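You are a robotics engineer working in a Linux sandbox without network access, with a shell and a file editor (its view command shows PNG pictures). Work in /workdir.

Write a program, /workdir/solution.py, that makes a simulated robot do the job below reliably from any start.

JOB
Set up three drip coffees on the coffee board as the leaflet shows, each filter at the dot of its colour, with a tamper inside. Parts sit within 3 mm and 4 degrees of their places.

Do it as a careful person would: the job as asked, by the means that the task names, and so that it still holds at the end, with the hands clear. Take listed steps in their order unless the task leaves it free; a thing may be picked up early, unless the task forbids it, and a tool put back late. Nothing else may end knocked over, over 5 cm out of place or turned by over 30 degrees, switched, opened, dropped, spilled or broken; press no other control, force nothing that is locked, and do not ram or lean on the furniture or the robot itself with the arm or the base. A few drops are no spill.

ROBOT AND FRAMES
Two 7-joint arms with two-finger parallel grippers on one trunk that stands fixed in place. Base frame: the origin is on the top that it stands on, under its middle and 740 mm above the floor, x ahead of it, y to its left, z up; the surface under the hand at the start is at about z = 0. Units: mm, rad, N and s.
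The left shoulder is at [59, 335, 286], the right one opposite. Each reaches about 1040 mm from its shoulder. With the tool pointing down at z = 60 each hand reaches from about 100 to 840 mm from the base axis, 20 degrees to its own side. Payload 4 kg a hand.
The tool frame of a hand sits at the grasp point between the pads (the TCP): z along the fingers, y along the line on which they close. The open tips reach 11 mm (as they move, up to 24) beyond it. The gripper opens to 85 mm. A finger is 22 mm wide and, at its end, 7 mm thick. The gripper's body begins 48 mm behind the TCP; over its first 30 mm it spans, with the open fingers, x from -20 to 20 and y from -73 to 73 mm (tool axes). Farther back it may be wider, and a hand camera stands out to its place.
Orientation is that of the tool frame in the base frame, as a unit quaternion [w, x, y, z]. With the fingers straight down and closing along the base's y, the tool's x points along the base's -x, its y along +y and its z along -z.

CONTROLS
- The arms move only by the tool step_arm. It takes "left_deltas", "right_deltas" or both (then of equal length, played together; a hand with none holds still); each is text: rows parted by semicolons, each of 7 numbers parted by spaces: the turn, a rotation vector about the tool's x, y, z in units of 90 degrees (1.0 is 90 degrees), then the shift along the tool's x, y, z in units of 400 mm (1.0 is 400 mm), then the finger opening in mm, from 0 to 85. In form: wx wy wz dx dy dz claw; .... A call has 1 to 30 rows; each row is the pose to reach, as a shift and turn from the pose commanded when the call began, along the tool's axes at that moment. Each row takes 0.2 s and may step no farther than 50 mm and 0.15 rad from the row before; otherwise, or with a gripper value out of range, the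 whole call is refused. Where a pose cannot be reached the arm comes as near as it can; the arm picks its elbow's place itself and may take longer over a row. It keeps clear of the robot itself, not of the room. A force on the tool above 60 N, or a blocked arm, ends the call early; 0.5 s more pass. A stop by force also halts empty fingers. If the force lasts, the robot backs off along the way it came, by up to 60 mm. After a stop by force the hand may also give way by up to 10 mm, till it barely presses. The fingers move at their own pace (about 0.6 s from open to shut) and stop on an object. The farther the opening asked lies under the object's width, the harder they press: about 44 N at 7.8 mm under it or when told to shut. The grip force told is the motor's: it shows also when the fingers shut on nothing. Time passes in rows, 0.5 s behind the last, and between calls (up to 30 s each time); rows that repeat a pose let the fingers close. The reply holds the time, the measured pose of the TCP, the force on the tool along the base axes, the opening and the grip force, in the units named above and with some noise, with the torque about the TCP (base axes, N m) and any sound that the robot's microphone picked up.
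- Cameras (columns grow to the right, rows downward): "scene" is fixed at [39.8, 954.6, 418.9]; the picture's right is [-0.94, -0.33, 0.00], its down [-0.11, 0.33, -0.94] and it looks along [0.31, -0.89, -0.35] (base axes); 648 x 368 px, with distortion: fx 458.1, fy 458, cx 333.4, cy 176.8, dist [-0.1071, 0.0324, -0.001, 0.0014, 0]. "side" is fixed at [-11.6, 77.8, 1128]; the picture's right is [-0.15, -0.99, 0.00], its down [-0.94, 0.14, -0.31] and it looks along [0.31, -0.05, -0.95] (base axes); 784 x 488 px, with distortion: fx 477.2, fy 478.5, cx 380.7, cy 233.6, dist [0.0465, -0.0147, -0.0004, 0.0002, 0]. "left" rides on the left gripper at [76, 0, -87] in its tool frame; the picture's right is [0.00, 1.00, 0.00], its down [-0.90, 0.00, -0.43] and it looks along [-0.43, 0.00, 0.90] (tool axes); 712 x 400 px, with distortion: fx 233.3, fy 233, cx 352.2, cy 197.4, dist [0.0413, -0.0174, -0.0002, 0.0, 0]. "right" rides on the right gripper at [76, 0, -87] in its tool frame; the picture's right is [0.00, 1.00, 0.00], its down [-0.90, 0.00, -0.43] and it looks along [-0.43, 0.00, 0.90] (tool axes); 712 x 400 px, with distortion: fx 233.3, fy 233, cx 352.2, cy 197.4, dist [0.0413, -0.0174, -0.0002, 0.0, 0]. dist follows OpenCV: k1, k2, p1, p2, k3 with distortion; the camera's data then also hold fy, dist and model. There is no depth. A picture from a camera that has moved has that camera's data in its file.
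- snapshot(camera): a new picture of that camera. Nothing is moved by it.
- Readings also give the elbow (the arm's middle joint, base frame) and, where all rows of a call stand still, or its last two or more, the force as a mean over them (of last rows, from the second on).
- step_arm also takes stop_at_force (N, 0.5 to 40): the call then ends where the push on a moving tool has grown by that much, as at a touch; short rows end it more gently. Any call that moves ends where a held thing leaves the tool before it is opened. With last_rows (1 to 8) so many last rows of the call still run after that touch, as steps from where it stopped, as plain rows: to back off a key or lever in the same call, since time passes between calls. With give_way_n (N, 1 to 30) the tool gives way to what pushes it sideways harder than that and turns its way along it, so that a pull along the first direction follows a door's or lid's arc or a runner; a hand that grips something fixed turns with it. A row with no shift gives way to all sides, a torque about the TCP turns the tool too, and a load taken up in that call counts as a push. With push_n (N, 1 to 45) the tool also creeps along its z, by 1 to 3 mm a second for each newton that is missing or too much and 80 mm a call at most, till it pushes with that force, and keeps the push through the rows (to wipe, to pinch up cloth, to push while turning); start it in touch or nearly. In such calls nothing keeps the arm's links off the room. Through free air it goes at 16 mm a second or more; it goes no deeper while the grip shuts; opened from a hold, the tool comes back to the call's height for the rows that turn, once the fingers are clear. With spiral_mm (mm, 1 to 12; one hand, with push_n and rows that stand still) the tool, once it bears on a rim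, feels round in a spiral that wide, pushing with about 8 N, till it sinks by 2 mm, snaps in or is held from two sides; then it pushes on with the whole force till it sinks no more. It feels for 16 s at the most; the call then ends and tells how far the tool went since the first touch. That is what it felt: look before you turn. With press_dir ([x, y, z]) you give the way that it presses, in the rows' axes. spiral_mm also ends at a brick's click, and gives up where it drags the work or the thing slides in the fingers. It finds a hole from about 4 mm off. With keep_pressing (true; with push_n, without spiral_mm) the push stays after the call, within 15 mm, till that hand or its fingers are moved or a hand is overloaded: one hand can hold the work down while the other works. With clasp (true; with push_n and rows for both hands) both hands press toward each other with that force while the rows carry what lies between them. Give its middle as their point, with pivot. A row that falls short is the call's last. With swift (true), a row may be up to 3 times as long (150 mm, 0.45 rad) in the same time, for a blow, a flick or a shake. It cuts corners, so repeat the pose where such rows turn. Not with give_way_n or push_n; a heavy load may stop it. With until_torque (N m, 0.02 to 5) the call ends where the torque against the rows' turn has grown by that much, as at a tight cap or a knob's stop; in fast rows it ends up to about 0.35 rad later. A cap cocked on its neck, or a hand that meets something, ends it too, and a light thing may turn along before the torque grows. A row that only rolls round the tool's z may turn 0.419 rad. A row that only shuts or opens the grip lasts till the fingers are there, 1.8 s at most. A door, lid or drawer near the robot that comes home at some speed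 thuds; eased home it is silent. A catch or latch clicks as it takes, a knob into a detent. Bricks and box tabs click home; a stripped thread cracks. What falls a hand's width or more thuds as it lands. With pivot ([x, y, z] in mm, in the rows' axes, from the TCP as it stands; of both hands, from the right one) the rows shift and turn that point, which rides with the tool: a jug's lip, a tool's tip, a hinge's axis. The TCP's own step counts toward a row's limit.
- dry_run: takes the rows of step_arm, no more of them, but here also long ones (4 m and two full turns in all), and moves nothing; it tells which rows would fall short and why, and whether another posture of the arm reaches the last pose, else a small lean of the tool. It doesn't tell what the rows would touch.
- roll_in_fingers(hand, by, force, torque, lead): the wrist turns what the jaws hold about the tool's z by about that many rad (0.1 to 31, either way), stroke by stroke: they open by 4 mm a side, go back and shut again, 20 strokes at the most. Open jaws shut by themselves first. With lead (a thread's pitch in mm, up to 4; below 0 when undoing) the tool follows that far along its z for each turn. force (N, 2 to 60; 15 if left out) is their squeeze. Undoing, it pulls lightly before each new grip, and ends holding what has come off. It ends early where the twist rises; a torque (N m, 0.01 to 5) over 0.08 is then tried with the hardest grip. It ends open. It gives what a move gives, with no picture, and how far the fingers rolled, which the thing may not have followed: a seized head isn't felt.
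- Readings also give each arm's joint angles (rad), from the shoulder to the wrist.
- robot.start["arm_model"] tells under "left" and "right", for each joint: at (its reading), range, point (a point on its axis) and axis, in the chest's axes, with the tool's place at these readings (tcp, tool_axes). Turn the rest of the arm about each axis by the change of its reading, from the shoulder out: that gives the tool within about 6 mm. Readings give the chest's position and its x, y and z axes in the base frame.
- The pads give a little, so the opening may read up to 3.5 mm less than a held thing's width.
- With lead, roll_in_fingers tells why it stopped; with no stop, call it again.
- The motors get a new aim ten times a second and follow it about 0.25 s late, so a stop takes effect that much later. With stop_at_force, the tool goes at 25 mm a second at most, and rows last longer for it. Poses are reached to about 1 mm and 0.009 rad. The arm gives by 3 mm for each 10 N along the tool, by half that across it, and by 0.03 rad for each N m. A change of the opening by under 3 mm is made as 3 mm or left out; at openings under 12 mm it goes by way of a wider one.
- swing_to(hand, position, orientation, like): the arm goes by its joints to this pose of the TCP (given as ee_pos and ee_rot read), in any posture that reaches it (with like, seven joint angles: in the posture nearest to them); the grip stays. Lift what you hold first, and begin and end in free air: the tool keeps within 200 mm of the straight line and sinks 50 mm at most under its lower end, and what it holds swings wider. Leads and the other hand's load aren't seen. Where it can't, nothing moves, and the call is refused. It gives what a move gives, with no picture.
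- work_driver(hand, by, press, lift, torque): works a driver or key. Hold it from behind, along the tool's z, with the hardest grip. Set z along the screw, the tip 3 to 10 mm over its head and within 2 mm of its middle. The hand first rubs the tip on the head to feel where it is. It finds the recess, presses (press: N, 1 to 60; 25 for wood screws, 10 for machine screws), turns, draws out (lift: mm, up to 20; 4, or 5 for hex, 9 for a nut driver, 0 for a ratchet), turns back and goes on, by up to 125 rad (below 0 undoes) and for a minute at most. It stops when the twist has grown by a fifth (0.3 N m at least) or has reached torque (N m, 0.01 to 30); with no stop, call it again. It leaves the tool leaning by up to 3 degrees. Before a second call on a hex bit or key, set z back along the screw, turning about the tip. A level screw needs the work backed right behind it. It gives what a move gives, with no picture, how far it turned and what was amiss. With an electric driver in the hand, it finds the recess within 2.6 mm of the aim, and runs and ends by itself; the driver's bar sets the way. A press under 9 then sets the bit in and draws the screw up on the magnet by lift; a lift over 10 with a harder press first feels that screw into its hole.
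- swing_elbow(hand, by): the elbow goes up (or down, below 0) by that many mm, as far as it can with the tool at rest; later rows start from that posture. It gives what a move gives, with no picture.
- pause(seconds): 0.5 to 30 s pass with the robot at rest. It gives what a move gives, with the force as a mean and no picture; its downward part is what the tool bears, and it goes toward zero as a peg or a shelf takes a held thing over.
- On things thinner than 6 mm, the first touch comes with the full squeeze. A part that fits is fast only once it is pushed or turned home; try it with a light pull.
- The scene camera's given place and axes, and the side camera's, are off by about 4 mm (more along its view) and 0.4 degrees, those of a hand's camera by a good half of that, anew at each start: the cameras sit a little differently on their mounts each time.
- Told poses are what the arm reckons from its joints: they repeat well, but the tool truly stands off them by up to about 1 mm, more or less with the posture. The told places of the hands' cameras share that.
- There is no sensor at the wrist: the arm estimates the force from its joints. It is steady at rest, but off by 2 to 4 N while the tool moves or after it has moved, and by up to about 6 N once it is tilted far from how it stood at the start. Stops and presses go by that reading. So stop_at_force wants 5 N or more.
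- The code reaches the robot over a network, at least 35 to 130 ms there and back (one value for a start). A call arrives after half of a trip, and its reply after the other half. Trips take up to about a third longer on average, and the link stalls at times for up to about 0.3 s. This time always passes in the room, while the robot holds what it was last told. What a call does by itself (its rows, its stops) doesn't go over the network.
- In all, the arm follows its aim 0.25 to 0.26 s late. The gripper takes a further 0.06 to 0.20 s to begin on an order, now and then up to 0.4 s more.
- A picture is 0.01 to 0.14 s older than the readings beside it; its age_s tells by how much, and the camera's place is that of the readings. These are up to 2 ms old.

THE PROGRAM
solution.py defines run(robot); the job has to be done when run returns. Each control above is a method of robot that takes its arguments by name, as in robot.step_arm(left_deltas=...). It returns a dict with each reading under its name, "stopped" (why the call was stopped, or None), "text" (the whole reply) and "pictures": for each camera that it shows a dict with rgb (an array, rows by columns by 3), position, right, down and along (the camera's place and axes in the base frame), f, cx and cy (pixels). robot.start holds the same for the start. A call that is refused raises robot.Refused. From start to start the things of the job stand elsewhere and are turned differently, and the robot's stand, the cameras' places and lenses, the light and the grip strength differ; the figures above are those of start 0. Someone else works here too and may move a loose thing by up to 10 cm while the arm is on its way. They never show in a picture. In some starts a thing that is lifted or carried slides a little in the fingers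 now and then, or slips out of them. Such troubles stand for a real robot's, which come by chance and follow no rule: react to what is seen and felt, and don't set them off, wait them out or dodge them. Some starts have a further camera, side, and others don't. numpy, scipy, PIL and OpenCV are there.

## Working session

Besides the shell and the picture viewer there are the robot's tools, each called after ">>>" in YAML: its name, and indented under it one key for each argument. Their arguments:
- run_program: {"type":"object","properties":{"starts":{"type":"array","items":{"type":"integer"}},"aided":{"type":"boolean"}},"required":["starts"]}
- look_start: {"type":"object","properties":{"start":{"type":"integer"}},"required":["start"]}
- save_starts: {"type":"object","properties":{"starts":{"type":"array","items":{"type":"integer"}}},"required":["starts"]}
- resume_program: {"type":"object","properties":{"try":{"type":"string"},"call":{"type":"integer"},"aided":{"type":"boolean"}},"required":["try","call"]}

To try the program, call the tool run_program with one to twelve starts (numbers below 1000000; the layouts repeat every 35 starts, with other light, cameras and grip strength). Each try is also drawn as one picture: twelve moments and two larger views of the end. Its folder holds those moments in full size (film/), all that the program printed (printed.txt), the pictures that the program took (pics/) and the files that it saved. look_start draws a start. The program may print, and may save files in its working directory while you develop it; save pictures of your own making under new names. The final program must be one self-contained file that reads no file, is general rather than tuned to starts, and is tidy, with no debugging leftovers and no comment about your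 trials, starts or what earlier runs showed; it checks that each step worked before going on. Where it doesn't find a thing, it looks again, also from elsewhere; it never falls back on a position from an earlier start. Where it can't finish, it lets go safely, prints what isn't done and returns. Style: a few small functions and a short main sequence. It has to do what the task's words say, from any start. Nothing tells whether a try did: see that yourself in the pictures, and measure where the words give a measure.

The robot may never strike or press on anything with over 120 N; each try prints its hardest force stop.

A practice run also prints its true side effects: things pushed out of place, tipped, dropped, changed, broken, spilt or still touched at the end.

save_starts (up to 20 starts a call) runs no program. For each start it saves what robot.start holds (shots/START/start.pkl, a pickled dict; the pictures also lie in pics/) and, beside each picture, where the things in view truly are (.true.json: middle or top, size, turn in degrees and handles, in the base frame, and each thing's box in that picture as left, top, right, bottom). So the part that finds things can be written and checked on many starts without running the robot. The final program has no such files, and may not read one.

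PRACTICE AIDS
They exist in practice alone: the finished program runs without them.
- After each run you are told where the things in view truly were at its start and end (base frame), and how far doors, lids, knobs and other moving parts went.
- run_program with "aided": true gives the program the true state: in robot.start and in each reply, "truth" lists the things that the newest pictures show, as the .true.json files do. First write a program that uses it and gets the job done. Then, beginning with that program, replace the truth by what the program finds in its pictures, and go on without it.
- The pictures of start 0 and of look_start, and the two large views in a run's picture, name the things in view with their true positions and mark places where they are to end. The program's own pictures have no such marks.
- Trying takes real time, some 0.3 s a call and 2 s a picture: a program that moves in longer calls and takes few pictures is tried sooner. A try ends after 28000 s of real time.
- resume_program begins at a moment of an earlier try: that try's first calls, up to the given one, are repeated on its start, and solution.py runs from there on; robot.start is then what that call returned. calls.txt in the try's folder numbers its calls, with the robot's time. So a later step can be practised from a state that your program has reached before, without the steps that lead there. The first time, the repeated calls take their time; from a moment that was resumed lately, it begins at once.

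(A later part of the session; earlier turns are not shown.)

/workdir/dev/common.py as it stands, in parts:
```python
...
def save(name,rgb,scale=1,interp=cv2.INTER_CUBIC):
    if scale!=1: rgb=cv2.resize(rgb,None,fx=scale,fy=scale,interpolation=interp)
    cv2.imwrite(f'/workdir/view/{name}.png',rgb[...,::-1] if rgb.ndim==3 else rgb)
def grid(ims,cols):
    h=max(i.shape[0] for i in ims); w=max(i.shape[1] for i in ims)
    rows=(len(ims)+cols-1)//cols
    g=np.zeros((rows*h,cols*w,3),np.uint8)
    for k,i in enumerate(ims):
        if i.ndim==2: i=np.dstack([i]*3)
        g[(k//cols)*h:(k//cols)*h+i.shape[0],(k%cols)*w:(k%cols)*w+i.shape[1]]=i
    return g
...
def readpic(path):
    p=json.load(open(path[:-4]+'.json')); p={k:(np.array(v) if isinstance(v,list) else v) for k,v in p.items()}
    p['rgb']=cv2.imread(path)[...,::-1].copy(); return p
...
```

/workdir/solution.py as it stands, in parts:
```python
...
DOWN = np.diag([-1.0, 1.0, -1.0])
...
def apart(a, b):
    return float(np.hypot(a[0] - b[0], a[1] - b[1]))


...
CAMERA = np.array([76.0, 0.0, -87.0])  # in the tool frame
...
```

>>> run_program:
  starts: [1001,1002,1003,1004,1005,1006,1007,1008,1009,1010,1011,1012]

```text
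start 1001: the program ran to its end; ended at 612 s after 391 calls; force stops 0; side effects: none; picture: runs/032_start1001/film.png
truly, at the start (base frame, mm): small coffee glass middle [190.0, 150.0, 41.0], turned -175.0 degrees; red drip plate middle [378.0, 366.0, 8.0], turned -31.0 degrees; red filter cup middle [452.0, 125.0, 30.0], turned 71.0 degrees; coffee tamper middle [322.0, -256.0, 18.0], turned 29.0 degrees; red filter lid middle [208.0, -35.0, 14.0], turned 142.0 degrees; small coffee glass middle [505.0, 474.0, 41.0], turned 179.0 degrees; blue drip plate middle [87.0, 210.0, 8.0], turned 18.0 degrees; blue filter cup middle [436.0, -234.0, 30.0], turned -159.0 degrees; coffee tamper middle [527.0, -298.0, 18.0], turned 2.0 degrees; blue filter lid middle [468.0, 18.0, 14.0], turned -143.0 degrees; small coffee glass middle [542.0, 379.0, 41.0], turned 46.0 degrees; gold drip plate middle [326.0, 535.0, 8.0], turned -32.0 degrees; gold filter cup middle [461.0, -140.0, 30.0], turned 38.0 degrees; coffee tamper middle [641.0, -344.0, 18.0], turned -143.0 degrees; gold filter lid middle [268.0, -383.0, 14.0], turned 64.0 degrees; leaflet middle [640.0, 74.0, 133.0], turned -89.0 degrees
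truly, at the end (base frame, mm): small coffee glass middle [344.0, 209.0, 57.0], turned 172.0 degrees; red drip plate middle [344.0, 207.0, 100.0], turned -31.0 degrees; red filter cup middle [344.0, 209.0, 126.0], turned 90.0 degrees; coffee tamper middle [344.0, 210.0, 136.0], turned 76.0 degrees; red filter lid middle [345.0, 209.0, 164.0], turned 140.0 degrees; small coffee glass middle [344.0, -8.0, 57.0], turned 96.0 degrees; blue drip plate middle [344.0, 99.0, 100.0], turned -12.0 degrees; blue filter cup middle [344.0, 100.0, 126.0], turned -147.0 degrees; coffee tamper middle [344.0, 100.0, 136.0], turned 55.0 degrees; blue filter lid middle [345.0, 100.0, 164.0], turned 155.0 degrees; small coffee glass middle [344.0, 100.0, 57.0], turned -44.0 degrees; gold drip plate middle [344.0, -7.0, 100.0], turned -135.0 degrees; gold filter cup middle [344.0, -8.0, 126.0], turned 76.0 degrees; coffee tamper middle [345.0, -9.0, 136.0], turned -93.0 degrees; gold filter lid middle [345.0, -8.0, 164.0], turned 127.0 degrees
All three coffees are set up.

start 1002: the program ran to its end; ended at 640 s after 412 calls; force stops 0; side effects: none; picture: runs/032_start1002/film.png
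truly, at the start (base frame, mm): small coffee glass middle [220.0, 288.0, 41.0], turned -148.0 degrees; red drip plate middle [325.0, 446.0, 8.0], turned -168.0 degrees; red filter cup middle [378.0, -40.0, 30.0], turned 40.0 degrees; coffee tamper middle [283.0, -296.0, 18.0], turned 85.0 degrees; red filter lid middle [168.0, -283.0, 14.0], turned 72.0 degrees; small coffee glass middle [149.0, 399.0, 41.0], turned -109.0 degrees; blue drip plate middle [477.0, 538.0, 8.0], turned 48.0 degrees; blue filter cup middle [167.0, 155.0, 30.0], turned -56.0 degrees; coffee tamper middle [374.0, -231.0, 18.0], turned -30.0 degrees; blue filter lid middle [531.0, -156.0, 14.0], turned -12.0 degrees; small coffee glass middle [506.0, 420.0, 41.0], turned -163.0 degrees; gold drip plate middle [164.0, 594.0, 8.0], turned -22.0 degrees; gold filter cup middle [161.0, 36.0, 30.0], turned 159.0 degrees; coffee tamper middle [622.0, -226.0, 18.0], turned 15.0 degrees; gold filter lid middle [277.0, -50.0, 14.0], turned -138.0 degrees; leaflet middle [578.0, 132.0, 133.0], turned -91.0 degrees
truly, at the end (base frame, mm): small coffee glass middle [344.0, 308.0, 57.0], turned -150.0 degrees; red drip plate middle [343.0, 308.0, 100.0], turned 178.0 degrees; red filter cup middle [344.0, 307.0, 126.0], turned 86.0 degrees; coffee tamper middle [343.0, 199.0, 136.0], turned 107.0 degrees; red filter lid middle [343.0, 307.0, 164.0], turned -124.0 degrees; small coffee glass middle [346.0, 91.0, 57.0], turned 53.0 degrees; blue drip plate middle [345.0, 200.0, 100.0], turned 26.0 degrees; blue filter cup middle [344.0, 199.0, 126.0], turned -129.0 degrees; blue filter lid middle [344.0, 199.0, 164.0], turned 70.0 degrees; small coffee glass middle [344.0, 200.0, 57.0], turned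 161.0 degrees; gold drip plate middle [345.0, 92.0, 100.0], turned -101.0 degrees; gold filter cup middle [344.0, 91.0, 126.0], turned 162.0 degrees; coffee tamper middle [344.0, 91.0, 136.0], turned 76.0 degrees; gold filter lid middle [344.0, 92.0, 164.0], turned -135.0 degrees
the blue cup is not where it was; trying again
All three coffees are set up.

start 1003: the program ran to its end; ended at 561 s after 396 calls; force stops 0; side effects: none; picture: runs/032_start1003/film.png
truly, at the start (base frame, mm): small coffee glass middle [456.0, 125.0, 41.0], turned 84.0 degrees; red drip plate middle [235.0, 416.0, 8.0], turned 67.0 degrees; red filter cup middle [610.0, -384.0, 30.0], turned -29.0 degrees; coffee tamper middle [318.0, -339.0, 18.0], turned -163.0 degrees; red filter lid middle [198.0, -190.0, 14.0], turned 170.0 degrees; small coffee glass middle [201.0, 177.0, 41.0], turned -62.0 degrees; blue drip plate middle [527.0, 390.0, 8.0], turned -103.0 degrees; blue filter cup middle [462.0, -116.0, 30.0], turned -25.0 degrees; coffee tamper middle [365.0, -466.0, 18.0], turned 150.0 degrees; blue filter lid middle [437.0, -258.0, 14.0], turned 94.0 degrees; small coffee glass middle [405.0, 323.0, 41.0], turned -180.0 degrees; gold drip plate middle [185.0, -2.0, 8.0], turned -15.0 degrees; gold filter cup middle [231.0, -362.0, 30.0], turned -86.0 degrees; coffee tamper middle [481.0, -411.0, 18.0], turned -91.0 degrees; gold filter lid middle [173.0, -439.0, 14.0], turned -89.0 degrees; coffee board middle [338.0, 0.0, 12.0], turned -90.0 degrees
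truly, at the end (base frame, mm): small coffee glass middle [345.0, 107.0, 57.0], turned 81.0 degrees; red drip plate middle [344.0, 108.0, 100.0], turned -160.0 degrees; red filter cup middle [344.0, 108.0, 126.0], turned 34.0 degrees; coffee tamper middle [345.0, 108.0, 136.0], turned -104.0 degrees; red filter lid middle [344.0, 108.0, 164.0], turned -179.0 degrees; small coffee glass middle [345.0, -1.0, 57.0], turned -79.0 degrees; blue drip plate middle [345.0, 1.0, 100.0], turned 170.0 degrees; blue filter cup middle [344.0, 0.0, 126.0], turned 41.0 degrees; coffee tamper middle [345.0, -109.0, 136.0], turned -149.0 degrees; blue filter lid middle [344.0, 0.0, 164.0], turned 133.0 degrees; small coffee glass middle [344.0, -108.0, 57.0], turned 109.0 degrees; gold drip plate middle [344.0, -108.0, 100.0], turned -4.0 degrees; gold filter cup middle [345.0, -108.0, 126.0], turned 67.0 degrees; coffee tamper middle [344.0, 0.0, 136.0], turned -31.0 degrees; gold filter lid middle [345.0, -107.0, 164.0], turned 98.0 degrees
All three coffees are set up.

start 1004: the program ran to its end; ended at 664 s after 416 calls; force stops 0; side effects: none; picture: runs/032_start1004/film.png
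truly, at the start (base frame, mm): small coffee glass middle [210.0, 309.0, 41.0], turned -16.0 degrees; red drip plate middle [385.0, 93.0, 8.0], turned 140.0 degrees; red filter cup middle [348.0, -262.0, 30.0], turned 176.0 degrees; coffee tamper middle [172.0, -409.0, 18.0], turned -119.0 degrees; red filter lid middle [113.0, -518.0, 14.0], turned 156.0 degrees; small coffee glass middle [334.0, 297.0, 41.0], turned -155.0 degrees; blue drip plate middle [445.0, 399.0, 8.0], turned 57.0 degrees; blue filter cup middle [145.0, -232.0, 30.0], turned 82.0 degrees; coffee tamper middle [301.0, -355.0, 18.0], turned 106.0 degrees; blue filter lid middle [397.0, -375.0, 14.0], turned -63.0 degrees; small coffee glass middle [117.0, 167.0, 41.0], turned -38.0 degrees; gold drip plate middle [325.0, 439.0, 8.0], turned -167.0 degrees; gold filter cup middle [115.0, -60.0, 30.0], turned 133.0 degrees; coffee tamper middle [490.0, -261.0, 18.0], turned 135.0 degrees; gold filter lid middle [394.0, -487.0, 14.0], turned -130.0 degrees; leaflet middle [563.0, 21.0, 133.0], turned -89.0 degrees
truly, at the end (base frame, mm): small coffee glass middle [245.0, -1.0, 57.0], turned -84.0 degrees; red drip plate middle [244.0, 107.0, 100.0], turned 95.0 degrees; red filter cup middle [245.0, 109.0, 126.0], turned -129.0 degrees; coffee tamper middle [244.0, -108.0, 136.0], turned 151.0 degrees; red filter lid middle [244.0, 109.0, 164.0], turned -62.0 degrees; small coffee glass middle [244.0, -109.0, 57.0], turned 130.0 degrees; blue drip plate middle [244.0, -2.0, 100.0], turned -50.0 degrees; blue filter cup middle [244.0, -1.0, 126.0], turned -153.0 degrees; coffee tamper middle [245.0, -1.0, 136.0], turned 172.0 degrees; blue filter lid middle [244.0, 0.0, 164.0], turned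 5.0 degrees; small coffee glass middle [245.0, 108.0, 57.0], turned -54.0 degrees; gold drip plate middle [244.0, -108.0, 100.0], turned 88.0 degrees; gold filter cup middle [244.0, -108.0, 126.0], turned 147.0 degrees; coffee tamper middle [245.0, 109.0, 136.0], turned -106.0 degrees; gold filter lid middle [244.0, -108.0, 164.0], turned -55.0 degrees
All three coffees are set up.

start 1005: the program ran to its end; ended at 578 s after 380 calls; force stops 0; side effects: none; picture: runs/032_start1005/film.png
truly, at the start (base frame, mm): small coffee glass middle [468.0, 168.0, 41.0], turned -103.0 degrees; red drip plate middle [344.0, 486.0, 8.0], turned 81.0 degrees; red filter cup middle [497.0, -21.0, 30.0], turned -35.0 degrees; coffee tamper middle [353.0, -223.0, 18.0], turned -4.0 degrees; red filter lid middle [119.0, -147.0, 14.0], turned -53.0 degrees; small coffee glass middle [314.0, 380.0, 41.0], turned -111.0 degrees; blue drip plate middle [500.0, 430.0, 8.0], turned 0.0 degrees; blue filter cup middle [218.0, 98.0, 30.0], turned -89.0 degrees; coffee tamper middle [492.0, -275.0, 18.0], turned 1.0 degrees; blue filter lid middle [254.0, -202.0, 14.0], turned -126.0 degrees; small coffee glass middle [179.0, 289.0, 41.0], turned 162.0 degrees; gold drip plate middle [170.0, 481.0, 8.0], turned 41.0 degrees; gold filter cup middle [201.0, -14.0, 30.0], turned -115.0 degrees; coffee tamper middle [352.0, -359.0, 18.0], turned -145.0 degrees; gold filter lid middle [582.0, -396.0, 14.0], turned 89.0 degrees; coffee board middle [338.0, 100.0, 12.0], turned -90.0 degrees
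truly, at the end (base frame, mm): small coffee glass middle [344.0, 208.0, 57.0], turned -105.0 degrees; red drip plate middle [344.0, 208.0, 100.0], turned 60.0 degrees; red filter cup middle [344.0, 208.0, 126.0], turned -8.0 degrees; coffee tamper middle [345.0, 209.0, 136.0], turned 38.0 degrees; red filter lid middle [344.0, 209.0, 164.0], turned 7.0 degrees; small coffee glass middle [344.0, -7.0, 57.0], turned 174.0 degrees; blue drip plate middle [344.0, 100.0, 100.0], turned 8.0 degrees; blue filter cup middle [344.0, 100.0, 126.0], turned -72.0 degrees; coffee tamper middle [343.0, 100.0, 136.0], turned 51.0 degrees; blue filter lid middle [345.0, 101.0, 164.0], turned -103.0 degrees; small coffee glass middle [344.0, 101.0, 57.0], turned 100.0 degrees; gold drip plate middle [343.0, -8.0, 100.0], turned -93.0 degrees; gold filter cup middle [345.0, -7.0, 126.0], turned -118.0 degrees; coffee tamper middle [345.0, -7.0, 136.0], turned -90.0 degrees; gold filter lid middle [345.0, -8.0, 164.0], turned 144.0 degrees
All three coffees are set up.

start 1006: the program ran to its end; ended at 591 s after 393 calls; force stops 0; side effects: none; picture: runs/032_start1006/film.png
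truly, at the start (base frame, mm): small coffee glass middle [209.0, 186.0, 41.0], turned 156.0 degrees; red drip plate middle [248.0, 377.0, 8.0], turned -102.0 degrees; red filter cup middle [552.0, -527.0, 30.0], turned 66.0 degrees; coffee tamper middle [212.0, -571.0, 18.0], turned -20.0 degrees; red filter lid middle [270.0, -358.0, 14.0], turned -127.0 degrees; small coffee glass middle [369.0, 246.0, 41.0], turned 62.0 degrees; blue drip plate middle [484.0, 299.0, 8.0], turned -154.0 degrees; blue filter cup middle [115.0, -131.0, 30.0], turned -126.0 degrees; coffee tamper middle [378.0, -319.0, 18.0], turned -76.0 degrees; blue filter lid middle [431.0, -48.0, 14.0], turned 111.0 degrees; small coffee glass middle [415.0, 80.0, 41.0], turned -49.0 degrees; gold drip plate middle [50.0, 196.0, 8.0], turned 48.0 degrees; gold filter cup middle [487.0, -327.0, 30.0], turned -134.0 degrees; coffee tamper middle [364.0, -428.0, 18.0], turned 86.0 degrees; gold filter lid middle [437.0, -178.0, 14.0], turned -7.0 degrees; leaflet middle [590.0, -49.0, 133.0], turned -88.0 degrees
truly, at the end (base frame, mm): small coffee glass middle [294.0, -50.0, 57.0], turned 126.0 degrees; red drip plate middle [294.0, 58.0, 100.0], turned 35.0 degrees; red filter cup middle [294.0, 59.0, 126.0], turned 146.0 degrees; coffee tamper middle [294.0, -158.0, 136.0], turned 74.0 degrees; red filter lid middle [295.0, 59.0, 164.0], turned -61.0 degrees; small coffee glass middle [294.0, -159.0, 57.0], turned 2.0 degrees; blue drip plate middle [295.0, -50.0, 100.0], turned 92.0 degrees; blue filter cup middle [295.0, -49.0, 126.0], turned -116.0 degrees; coffee tamper middle [295.0, 59.0, 136.0], turned -19.0 degrees; blue filter lid middle [294.0, -49.0, 164.0], turned 166.0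 degrees; small coffee glass middle [295.0, 58.0, 57.0], turned -64.0 degrees; gold drip plate middle [294.0, -158.0, 100.0], turned -51.0 degrees; gold filter cup middle [294.0, -157.0, 126.0], turned -99.0 degrees; coffee tamper middle [294.0, -49.0, 136.0], turned 148.0 degrees; gold filter lid middle [295.0, -157.0, 164.0], turned 38.0 degrees
the red cup slipped out of the fingers; trying again
All three coffees are set up.

start 1007: the program ran to its end; ended at 670 s after 419 calls; force stops 0; side effects: none; picture: runs/032_start1007/film.png
truly, at the start (base frame, mm): small coffee glass middle [158.0, -52.0, 41.0], turned 31.0 degrees; red drip plate middle [373.0, 271.0, 8.0], turned -96.0 degrees; red filter cup middle [148.0, -490.0, 30.0], turned -53.0 degrees; coffee tamper middle [295.0, -501.0, 18.0], turned 10.0 degrees; red filter lid middle [342.0, -398.0, 14.0], turned 176.0 degrees; small coffee glass middle [526.0, 104.0, 41.0], turned -28.0 degrees; blue drip plate middle [516.0, 337.0, 8.0], turned -117.0 degrees; blue filter cup middle [155.0, -258.0, 30.0], turned -106.0 degrees; coffee tamper middle [328.0, -613.0, 18.0], turned 33.0 degrees; blue filter lid middle [214.0, -374.0, 14.0], turned 27.0 degrees; small coffee glass middle [182.0, 99.0, 41.0], turned 72.0 degrees; gold drip plate middle [156.0, 241.0, 8.0], turned -159.0 degrees; gold filter cup middle [466.0, -103.0, 30.0], turned -52.0 degrees; coffee tamper middle [544.0, -538.0, 18.0], turned 136.0 degrees; gold filter lid middle [462.0, -286.0, 14.0], turned 111.0 degrees; coffee board middle [338.0, -100.0, 12.0], turned -90.0 degrees
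truly, at the end (base frame, mm): small coffee glass middle [344.0, -101.0, 57.0], turned -45.0 degrees; red drip plate middle [344.0, 7.0, 100.0], turned -149.0 degrees; red filter cup middle [344.0, 9.0, 126.0], turned -44.0 degrees; coffee tamper middle [344.0, 8.0, 136.0], turned 96.0 degrees; red filter lid middle [344.0, 8.0, 164.0], turned -120.0 degrees; small coffee glass middle [345.0, -208.0, 57.0], turned -80.0 degrees; blue drip plate middle [343.0, -101.0, 100.0], turned 172.0 degrees; blue filter cup middle [344.0, -101.0, 126.0], turned -27.0 degrees; coffee tamper middle [345.0, -208.0, 136.0], turned 103.0 degrees; blue filter lid middle [344.0, -101.0, 164.0], turned -173.0 degrees; small coffee glass middle [344.0, 8.0, 57.0], turned 85.0 degrees; gold drip plate middle [344.0, -209.0, 100.0], turned 138.0 degrees; gold filter cup middle [344.0, -208.0, 126.0], turned -43.0 degrees; coffee tamper middle [344.0, -100.0, 136.0], turned -161.0 degrees; gold filter lid middle [344.0, -208.0, 164.0], turned 173.0 degrees
the red cup slipped out of the fingers; trying again
All three coffees are set up.

start 1008: the program ran to its end; ended at 593 s after 376 calls; force stops 0; side effects: none; picture: runs/032_start1008/film.png
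truly, at the start (base frame, mm): small coffee glass middle [342.0, 525.0, 41.0], turned -44.0 degrees; red drip plate middle [477.0, 406.0, 8.0], turned 170.0 degrees; red filter cup middle [448.0, -368.0, 30.0], turned -113.0 degrees; coffee tamper middle [267.0, -280.0, 18.0], turned -63.0 degrees; red filter lid middle [663.0, -265.0, 14.0], turned 26.0 degrees; small coffee glass middle [249.0, 357.0, 41.0], turned 179.0 degrees; blue drip plate middle [456.0, 569.0, 8.0], turned -37.0 degrees; blue filter cup middle [476.0, -101.0, 30.0], turned -22.0 degrees; coffee tamper middle [418.0, -283.0, 18.0], turned 79.0 degrees; blue filter lid middle [298.0, -125.0, 14.0], turned -56.0 degrees; small coffee glass middle [123.0, 123.0, 41.0], turned -104.0 degrees; gold drip plate middle [369.0, 400.0, 8.0], turned 10.0 degrees; gold filter cup middle [149.0, -255.0, 30.0], turned 76.0 degrees; coffee tamper middle [520.0, -255.0, 18.0], turned -22.0 degrees; gold filter lid middle [341.0, -374.0, 14.0], turned 54.0 degrees; coffee tin lid middle [650.0, 500.0, 92.0], turned -90.0 degrees
truly, at the end (base frame, mm): small coffee glass middle [344.0, -8.0, 57.0], turned -143.0 degrees; red drip plate middle [344.0, 208.0, 100.0], turned 167.0 degrees; red filter cup middle [345.0, 208.0, 126.0], turned -46.0 degrees; coffee tamper middle [344.0, 209.0, 136.0], turned -58.0 degrees; red filter lid middle [345.0, 208.0, 164.0], turned 83.0 degrees; small coffee glass middle [345.0, 208.0, 57.0], turned 148.0 degrees; blue drip plate middle [343.0, 100.0, 100.0], turned -62.0 degrees; blue filter cup middle [344.0, 100.0, 126.0], turned 20.0 degrees; coffee tamper middle [343.0, 100.0, 136.0], turned 128.0 degrees; blue filter lid middle [344.0, 100.0, 164.0], turned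 -41.0 degrees; small coffee glass middle [345.0, 101.0, 57.0], turned -98.0 degrees; gold drip plate middle [344.0, -8.0, 100.0], turned -68.0 degrees; gold filter cup middle [345.0, -8.0, 126.0], turned -155.0 degrees; coffee tamper middle [344.0, -8.0, 136.0], turned 16.0 degrees; gold filter lid middle [344.0, -8.0, 164.0], turned 112.0 degrees
All three coffees are set up.

start 1009: the program ran to its end; ended at 604 s after 385 calls; force stops 0; side effects: none; picture: runs/032_start1009/film.png
truly, at the start (base frame, mm): small coffee glass middle [206.0, 52.0, 41.0], turned -26.0 degrees; red drip plate middle [537.0, 291.0, 8.0], turned -180.0 degrees; red filter cup middle [459.0, -5.0, 30.0], turned -40.0 degrees; coffee tamper middle [151.0, -239.0, 18.0], turned 64.0 degrees; red filter lid middle [468.0, -226.0, 14.0], turned 67.0 degrees; small coffee glass middle [115.0, 200.0, 41.0], turned -13.0 degrees; blue drip plate middle [501.0, 404.0, 8.0], turned 65.0 degrees; blue filter cup middle [235.0, -450.0, 30.0], turned -33.0 degrees; coffee tamper middle [229.0, -355.0, 18.0], turned -26.0 degrees; blue filter lid middle [508.0, -455.0, 14.0], turned -59.0 degrees; small coffee glass middle [460.0, 124.0, 41.0], turned -165.0 degrees; gold drip plate middle [251.0, 237.0, 8.0], turned 170.0 degrees; gold filter cup middle [202.0, -72.0, 30.0], turned 13.0 degrees; coffee tamper middle [391.0, -351.0, 18.0], turned -124.0 degrees; gold filter lid middle [367.0, -267.0, 14.0], turned 1.0 degrees; leaflet middle [653.0, -3.0, 133.0], turned -94.0 degrees
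truly, at the end (base frame, mm): small coffee glass middle [344.0, 0.0, 57.0], turned -27.0 degrees; red drip plate middle [345.0, 107.0, 100.0], turned 86.0 degrees; red filter cup middle [343.0, 108.0, 126.0], turned -37.0 degrees; coffee tamper middle [344.0, 108.0, 136.0], turned -119.0 degrees; red filter lid middle [344.0, 108.0, 164.0], turned 108.0 degrees; small coffee glass middle [344.0, -108.0, 57.0], turned -58.0 degrees; blue drip plate middle [344.0, -1.0, 100.0], turned -9.0 degrees; blue filter cup middle [345.0, -1.0, 126.0], turned 65.0 degrees; coffee tamper middle [345.0, -108.0, 136.0], turned -97.0 degrees; blue filter lid middle [345.0, -1.0, 164.0], turned 7.0 degrees; small coffee glass middle [344.0, 109.0, 57.0], turned -176.0 degrees; gold drip plate middle [344.0, -108.0, 100.0], turned 61.0 degrees; gold filter cup middle [344.0, -109.0, 126.0], turned 4.0 degrees; coffee tamper middle [345.0, -1.0, 136.0], turned -72.0 degrees; gold filter lid middle [344.0, -109.0, 164.0], turned 27.0 degrees
All three coffees are set up.

start 1010: the program ran to its end; ended at 842 s after 484 calls; force stops 0; side effects: ph cup red on the floor; picture: runs/032_start1010/film.png
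truly, at the start (base frame, mm): small coffee glass middle [476.0, -2.0, 41.0], turned 80.0 degrees; red drip plate middle [471.0, 112.0, 8.0], turned -71.0 degrees; red filter cup middle [209.0, 9.0, 30.0], turned -36.0 degrees; coffee tamper middle [223.0, -152.0, 18.0], turned -130.0 degrees; red filter lid middle [172.0, -501.0, 14.0], turned -8.0 degrees; small coffee glass middle [119.0, 201.0, 41.0], turned -49.0 degrees; blue drip plate middle [479.0, 299.0, 8.0], turned -170.0 degrees; blue filter cup middle [407.0, -499.0, 30.0], turned 159.0 degrees; coffee tamper middle [258.0, -347.0, 18.0], turned 75.0 degrees; blue filter lid middle [362.0, -296.0, 14.0], turned -162.0 degrees; small coffee glass middle [374.0, 254.0, 41.0], turned -19.0 degrees; gold drip plate middle [354.0, 466.0, 8.0], turned 118.0 degrees; gold filter cup middle [578.0, -309.0, 30.0], turned -105.0 degrees; coffee tamper middle [511.0, -496.0, 18.0], turned 175.0 degrees; gold filter lid middle [190.0, -265.0, 14.0], turned 106.0 degrees; leaflet middle [648.0, 41.0, 133.0], turned -89.0 degrees
truly, at the end (base frame, mm): small coffee glass middle [344.0, 1.0, 57.0], turned 107.0 degrees; red drip plate middle [345.0, 108.0, 100.0], turned -141.0 degrees; red filter cup middle [-396.0, -359.0, -710.0], turned -6.0 degrees; coffee tamper middle [344.0, 1.0, 136.0], turned -108.0 degrees; red filter lid middle [172.0, -501.0, 14.0], turned -8.0 degrees; small coffee glass middle [344.0, -108.0, 57.0], turned -154.0 degrees; blue drip plate middle [345.0, 0.0, 100.0], turned 65.0 degrees; blue filter cup middle [344.0, 0.0, 126.0], turned -130.0 degrees; coffee tamper middle [346.0, -109.0, 136.0], turned 117.0 degrees; blue filter lid middle [344.0, -1.0, 164.0], turned -120.0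 degrees; small coffee glass middle [345.0, 108.0, 57.0], turned -40.0 degrees; gold drip plate middle [345.0, -107.0, 100.0], turned 21.0 degrees; gold filter cup middle [345.0, -109.0, 126.0], turned -55.0 degrees; coffee tamper middle [511.0, -496.0, 18.0], turned 175.0 degrees; gold filter lid middle [345.0, -108.0, 164.0], turned -97.0 degrees
the glass slipped out of the fingers; trying again
the red cup slipped out of the fingers; trying again
the red cup was not found
the gold lid slipped out of the fingers; trying again
Not done: cup at the red dot, tamper at the red dot, lid at the red dot

start 1011: the program ran to its end; ended at 621 s after 404 calls; force stops 0; side effects: none; picture: runs/032_start1011/film.png
truly, at the start (base frame, mm): small coffee glass middle [167.0, 305.0, 41.0], turned 129.0 degrees; red drip plate middle [415.0, 340.0, 8.0], turned -53.0 degrees; red filter cup middle [-6.0, -193.0, 30.0], turned -121.0 degrees; coffee tamper middle [160.0, -403.0, 18.0], turned -159.0 degrees; red filter lid middle [132.0, -142.0, 14.0], turned 121.0 degrees; small coffee glass middle [126.0, 184.0, 41.0], turned 173.0 degrees; blue drip plate middle [411.0, 175.0, 8.0], turned -99.0 degrees; blue filter cup middle [139.0, 28.0, 30.0], turned 10.0 degrees; coffee tamper middle [293.0, -440.0, 18.0], turned 74.0 degrees; blue filter lid middle [410.0, 13.0, 14.0], turned 80.0 degrees; small coffee glass middle [523.0, 402.0, 41.0], turned 110.0 degrees; gold drip plate middle [71.0, 486.0, 8.0], turned -118.0 degrees; gold filter cup middle [143.0, -254.0, 30.0], turned -170.0 degrees; coffee tamper middle [399.0, -293.0, 18.0], turned -4.0 degrees; gold filter lid middle [537.0, -304.0, 14.0], turned 8.0 degrees; leaflet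 middle [602.0, 111.0, 133.0], turned -86.0 degrees
truly, at the end (base frame, mm): small coffee glass middle [294.0, 209.0, 57.0], turned 12.0 degrees; red drip plate middle [295.0, 209.0, 100.0], turned -52.0 degrees; red filter cup middle [295.0, 209.0, 126.0], turned -97.0 degrees; coffee tamper middle [294.0, 101.0, 136.0], turned -65.0 degrees; red filter lid middle [294.0, 209.0, 164.0], turned 160.0 degrees; small coffee glass middle [294.0, 100.0, 57.0], turned 152.0 degrees; blue drip plate middle [293.0, 100.0, 100.0], turned 17.0 degrees; blue filter cup middle [294.0, 100.0, 126.0], turned -4.0 degrees; coffee tamper middle [294.0, -8.0, 136.0], turned 153.0 degrees; blue filter lid middle [294.0, 101.0, 164.0], turned 2.0 degrees; small coffee glass middle [295.0, -8.0, 57.0], turned -1.0 degrees; gold drip plate middle [294.0, -8.0, 100.0], turned 56.0 degrees; gold filter cup middle [295.0, -7.0, 126.0], turned -39.0 degrees; coffee tamper middle [294.0, 209.0, 136.0], turned 56.0 degrees; gold filter lid middle [294.0, -7.0, 164.0], turned 59.0 degrees
All three coffees are set up.

start 1012: the program ran to its end; ended at 623 s after 397 calls; force stops 0; side effects: none; picture: runs/032_start1012/film.png
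truly, at the start (base frame, mm): small coffee glass middle [213.0, 337.0, 41.0], turned -28.0 degrees; red drip plate middle [404.0, 427.0, 8.0], turned -159.0 degrees; red filter cup middle [460.0, -37.0, 30.0], turned 117.0 degrees; coffee tamper middle [202.0, -417.0, 18.0], turned 52.0 degrees; red filter lid middle [375.0, -134.0, 14.0], turned 168.0 degrees; small coffee glass middle [221.0, 59.0, 41.0], turned 88.0 degrees; blue drip plate middle [420.0, 543.0, 8.0], turned -96.0 degrees; blue filter cup middle [120.0, 58.0, 30.0], turned -74.0 degrees; coffee tamper middle [453.0, -265.0, 18.0], turned 131.0 degrees; blue filter lid middle [364.0, -381.0, 14.0], turned -11.0 degrees; small coffee glass middle [465.0, 222.0, 41.0], turned -44.0 degrees; gold drip plate middle [140.0, 445.0, 8.0], turned -31.0 degrees; gold filter cup middle [454.0, 55.0, 30.0], turned -7.0 degrees; coffee tamper middle [457.0, -359.0, 18.0], turned -140.0 degrees; gold filter lid middle [114.0, -60.0, 14.0], turned -160.0 degrees; leaflet middle [636.0, 85.0, 133.0], turned -88.0 degrees
truly, at the end (base frame, mm): small coffee glass middle [344.0, -7.0, 57.0], turned -96.0 degrees; red drip plate middle [344.0, 207.0, 100.0], turned -168.0 degrees; red filter cup middle [344.0, 208.0, 126.0], turned -173.0 degrees; coffee tamper middle [345.0, -7.0, 136.0], turned -35.0 degrees; red filter lid middle [343.0, 207.0, 164.0], turned -147.0 degrees; small coffee glass middle [344.0, 100.0, 57.0], turned 157.0 degrees; blue drip plate middle [344.0, 100.0, 100.0], turned -121.0 degrees; blue filter cup middle [344.0, 99.0, 126.0], turned -84.0 degrees; coffee tamper middle [344.0, 208.0, 136.0], turned -176.0 degrees; blue filter lid middle [344.0, 100.0, 164.0], turned 55.0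 degrees; small coffee glass middle [345.0, 209.0, 57.0], turned -52.0 degrees; gold drip plate middle [344.0, -7.0, 100.0], turned 103.0 degrees; gold filter cup middle [344.0, -8.0, 126.0], turned -67.0 degrees; coffee tamper middle [345.0, 99.0, 136.0], turned -79.0 degrees; gold filter lid middle [344.0, -8.0, 164.0], turned -130.0 degrees
the gold plate slipped out of the fingers; trying again
All three coffees are set up.
```

View /workdir/runs/032_start1010/film.png

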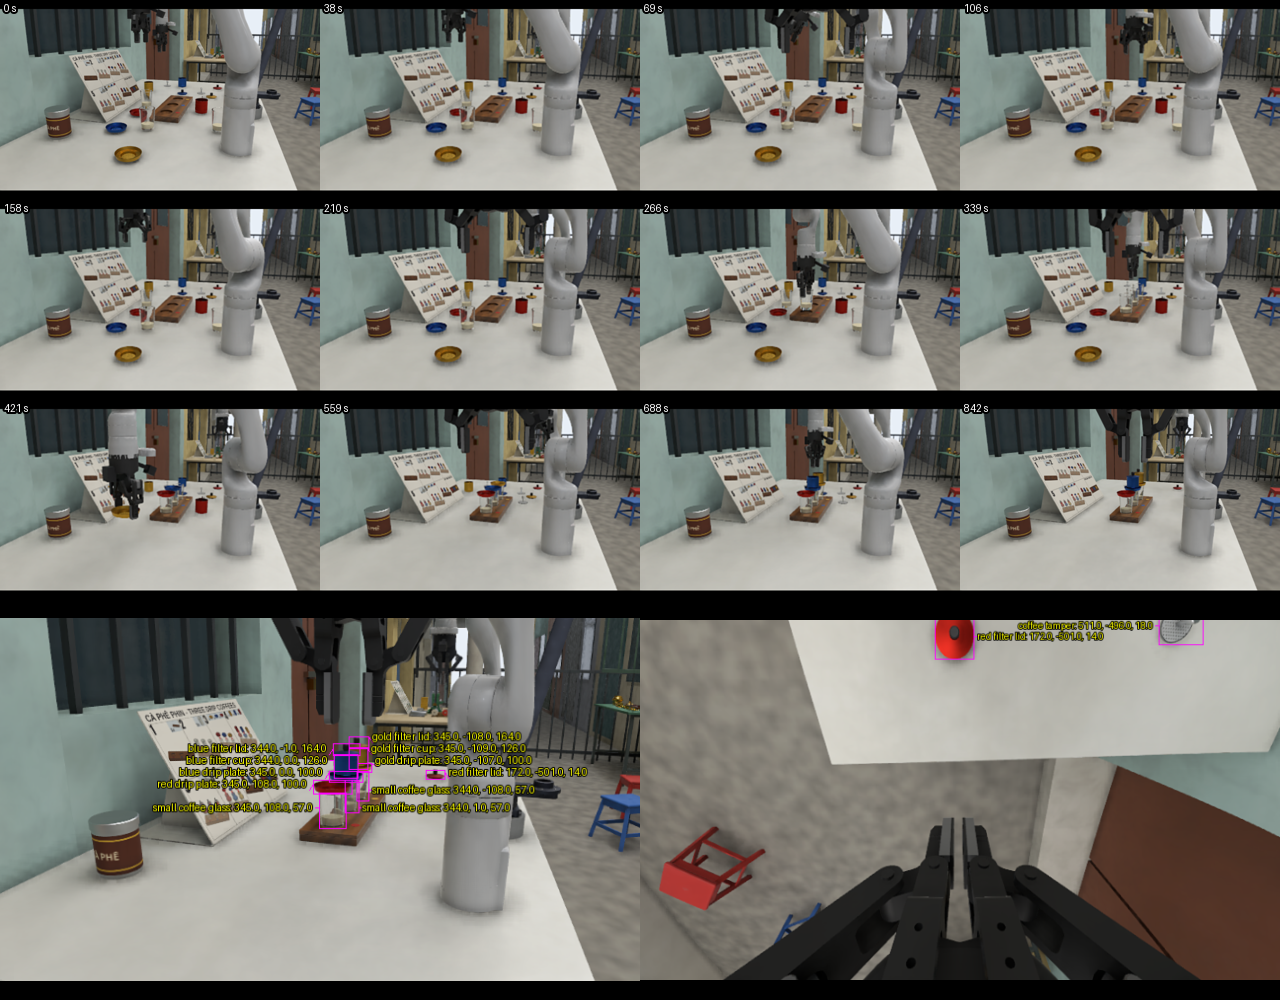

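```bash
cd /workdir/dev; export OMP_NUM_THREADS=1; cp /workdir/solution.py old/solution_032.py; cp -r src old/src_032; cat > poses.py <<'E'
from lib import *
def pics(run):
    fs=sorted(glob.glob(f'/workdir/runs/{run}/pics/*.png'),key=lambda f:int(os.path.basename(f).split('_')[0]))
    for f in fs:
        if os.path.basename(f).startswith('000'): continue
        p=readpic(f); R=np.array([p['right'],p['down'],p['along']]).T
        C=np.array([[0,1,0],[-0.9,0,-0.43],[-0.43,0,0.9]]).T; A=R@np.linalg.inv(C); at=p['position']-A@CAMERA
        yield f,p,at,Rotation.from_matrix(A@DOWN).as_euler('ZXY')
if __name__=='__main__':
    for i,(f,p,at,e) in enumerate(pics(sys.argv[1])):
        if int(sys.argv[2])<=i<int(sys.argv[3]): print(i,os.path.basename(f)[:-4],at.round(0),e.round(2))
E
python3 poses.py 032_start1010 72 92; python3 - <<'E'
from poses import *
P=[x for x in pics('032_start1002')]
ims=[cv2.resize(p['rgb'],None,fx=.6,fy=.6) for f,p,at,e in P if apart(p['position'],[330,308,0])<50 and p['position'][2]>250][-3:]
save('c',grid(ims,3))
E
```

```text
72 228_left [372. 108. 158.] [-0. -0.  0.]
73 230_left [479. 298. 152.] [ 0.18 -0.   -0.  ]
74 233_left [479. 298.  52.] [ 0.18 -0.    0.  ]
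75 235_left [571. 302. 152.] [1.52 0.   0.  ]
76 237_left [577. 302.  53.] [ 1.51 -0.    0.  ]
77 241_left [576. 301.  18.] [ 1.51 -0.    0.  ]
78 244_left [396. -36. 142.] [-0.6  0.   0. ]
79 247_left [344.   0. 128.] [-0.6 -0.  -0. ]
80 254_left [372.  -0. 158.] [-0. -0.  0.]
81 256_left [356. 464. 153.] [0.95 0.   0.  ]
82 258_left [354. 464.  52.] [0.96 0.   0.  ]
83 262_left [354. 464.  17.] [0.96 0.   0.  ]
84 266_left [ 390. -150.  144.] [-0.74  0.   -0.  ]
85 268_left [ 344. -109.  129.] [-0.73  0.    0.  ]
86 275_left [ 372. -108.  158.] [-0. -0. -0.]
87 277_left [210.  10. 151.] [-0.61 -0.   -0.  ]
88 279_left [209.   9.  97.] [-0.61 -0.    0.  ]
89 284_left [209.   8.  56.] [-0.61 -0.    0.  ]
90 287_left [372. 108. 159.] [ 0. -0.  0.]
91 289_left [371.  -0. 158.] [ 0.  0. -0.]
```

View /workdir/view/c.png

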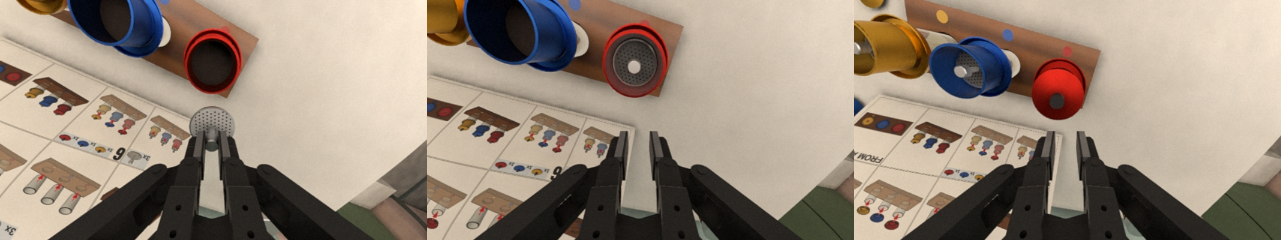

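```bash
cd /workdir/dev; export OMP_NUM_THREADS=1; python3 poses.py 032_start1010 27 66 | tr '\n' ';'; echo; python3 poses.py 032_start1010 92 100 | tr '\n' ';'; python3 - <<'E'
from poses import *
P=[x for x in pics('032_start1010')]
save('c',grid([cv2.resize(P[i][1]['rgb'],None,fx=.6,fy=.6) for i in (30,31,32,33,34,35,90,93,94)],3))
E
```

```text
27 079_left [338.   1. 271.] [2.57 0.   0.  ];28 082_left [145. 638. 320.] [-3.08 -0.   -0.08];29 084_left [427. 639. 320.] [2.6 0.  0. ];30 086_left [360. 440. 320.] [ 2.25 -0.   -0.08];31 088_left [538. 378. 321.] [ 2. -0.  0.];32 091_left [481. 100. 321.] [ 1.4  0.  -0. ];33 093_left [341. 176. 320.] [ 1.4  -0.   -0.07];34 095_left [146.  21. 321.] [ 0.6   0.   -0.08];35 100_right [ 145. -638.  320.] [ 3.09  0.   -0.08];36 103_right [ 427. -639.  320.] [-2.6 -0.  -0. ];37 105_right [ 359. -440.  320.] [-2.25  0.   -0.08];38 107_right [ 537. -377.  320.] [-2. -0.  0.];39 109_right [ 481. -100.  320.] [-1.4 -0.   0. ];40 111_right [ 340. -176.  319.] [-1.4   0.   -0.08];41 114_right [145. -21. 319.] [-0.6  -0.   -0.08];42 119_left [374. 254. 142.] [0.28 0.   0.  ];43 121_left [374. 254. 118.] [0.28 0.   0.  ];44 126_left [374. 253.  76.] [ 0.28 -0.    0.  ];45 129_left [422. 253. 321.] [ 0.02  0.   -0.  ];46 131_left [346. 229. 169.] [ 0.52  0.   -0.5 ];47 134_left [392. 217. 169.] [ 2.1 -0.  -0.5];48 136_left [399. 269. 169.] [-2.36  0.   -0.5 ];49 140_left [376. 245. 143.] [0.26 0.   0.  ];50 142_left [375. 245. 118.] [ 0.26 -0.   -0.  ];51 146_left [375. 245.  77.] [ 0.26  0.   -0.  ];52 149_left [394. 100. 195.] [-0.13 -0.   -0.  ];53 152_left [345. 108. 114.] [-0.14 -0.   -0.  ];54 159_left [372. 107. 148.] [-0.   -0.01  0.  ];55 164_right [475.  -2. 143.] [ 0.14 -0.    0.  ];56 166_right [476.  -1. 118.] [0.15 0.   0.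  ];57 170_right [478.  -0.  77.] [0.14 0.   0.  ];58 173_right [384.  30. 194.] [0.6 0.  0. ];59 175_right [345.   1. 114.] [0.6 0.  0. ];60 183_right [371.   2. 148.] [ 0. -0. -0.];61 185_right [119. 203. 143.] [ 1.2 -0.  -0. ];62 187_right [119. 204. 117.] [ 1.2 -0.   0. ];63 192_right [119. 204.  75.] [ 1.2 -0.   0. ];64 195_right [ 386. -136.  193.] [-0.64  0.    0.  ];65 197_right [ 345. -108.  113.] [-0.64  0.    0.01];
92 291_left [ 371. -108.  159.] [ 0.  0. -0.];93 293_left [242. -29. 321.] [-0.87  0.    0.  ];94 295_left [227.  54. 320.] [1.22 0.   0.  ];95 298_left [163.  11. 321.] [3.05 0.   0.  ];96 300_left [146. 638. 320.] [1.65 0.   0.24];97 302_left [428. 639. 320.] [1.05 0.   0.  ];98 304_left [361. 439. 321.] [0.7  0.   0.24];99 306_left [539. 378. 321.] [ 0.46 -0.   -0.  ];
```

View /workdir/view/c.png

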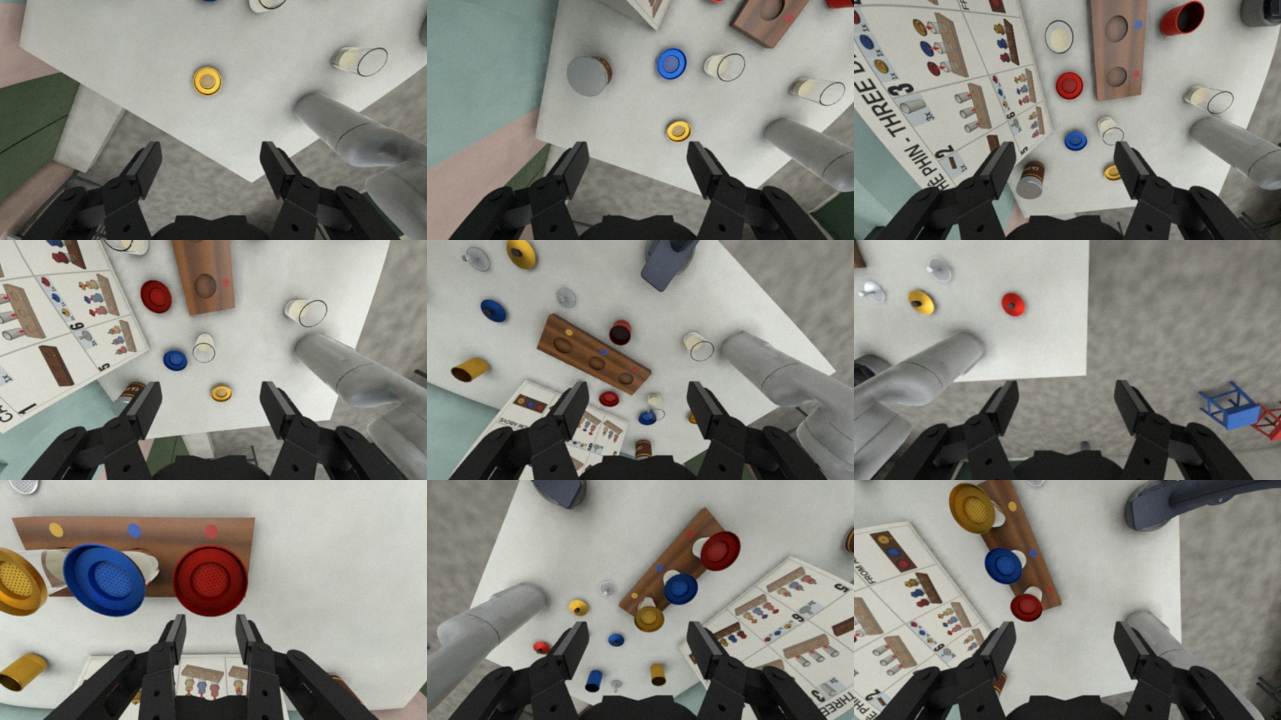

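```bash
cd /workdir; cmp solution.py dev/old/solution_032.py && echo same; wc -l solution.py; ls
```

```text
same
1445 solution.py
__pycache__
dev
pics
runs
shots
solution.py
start0
view
```

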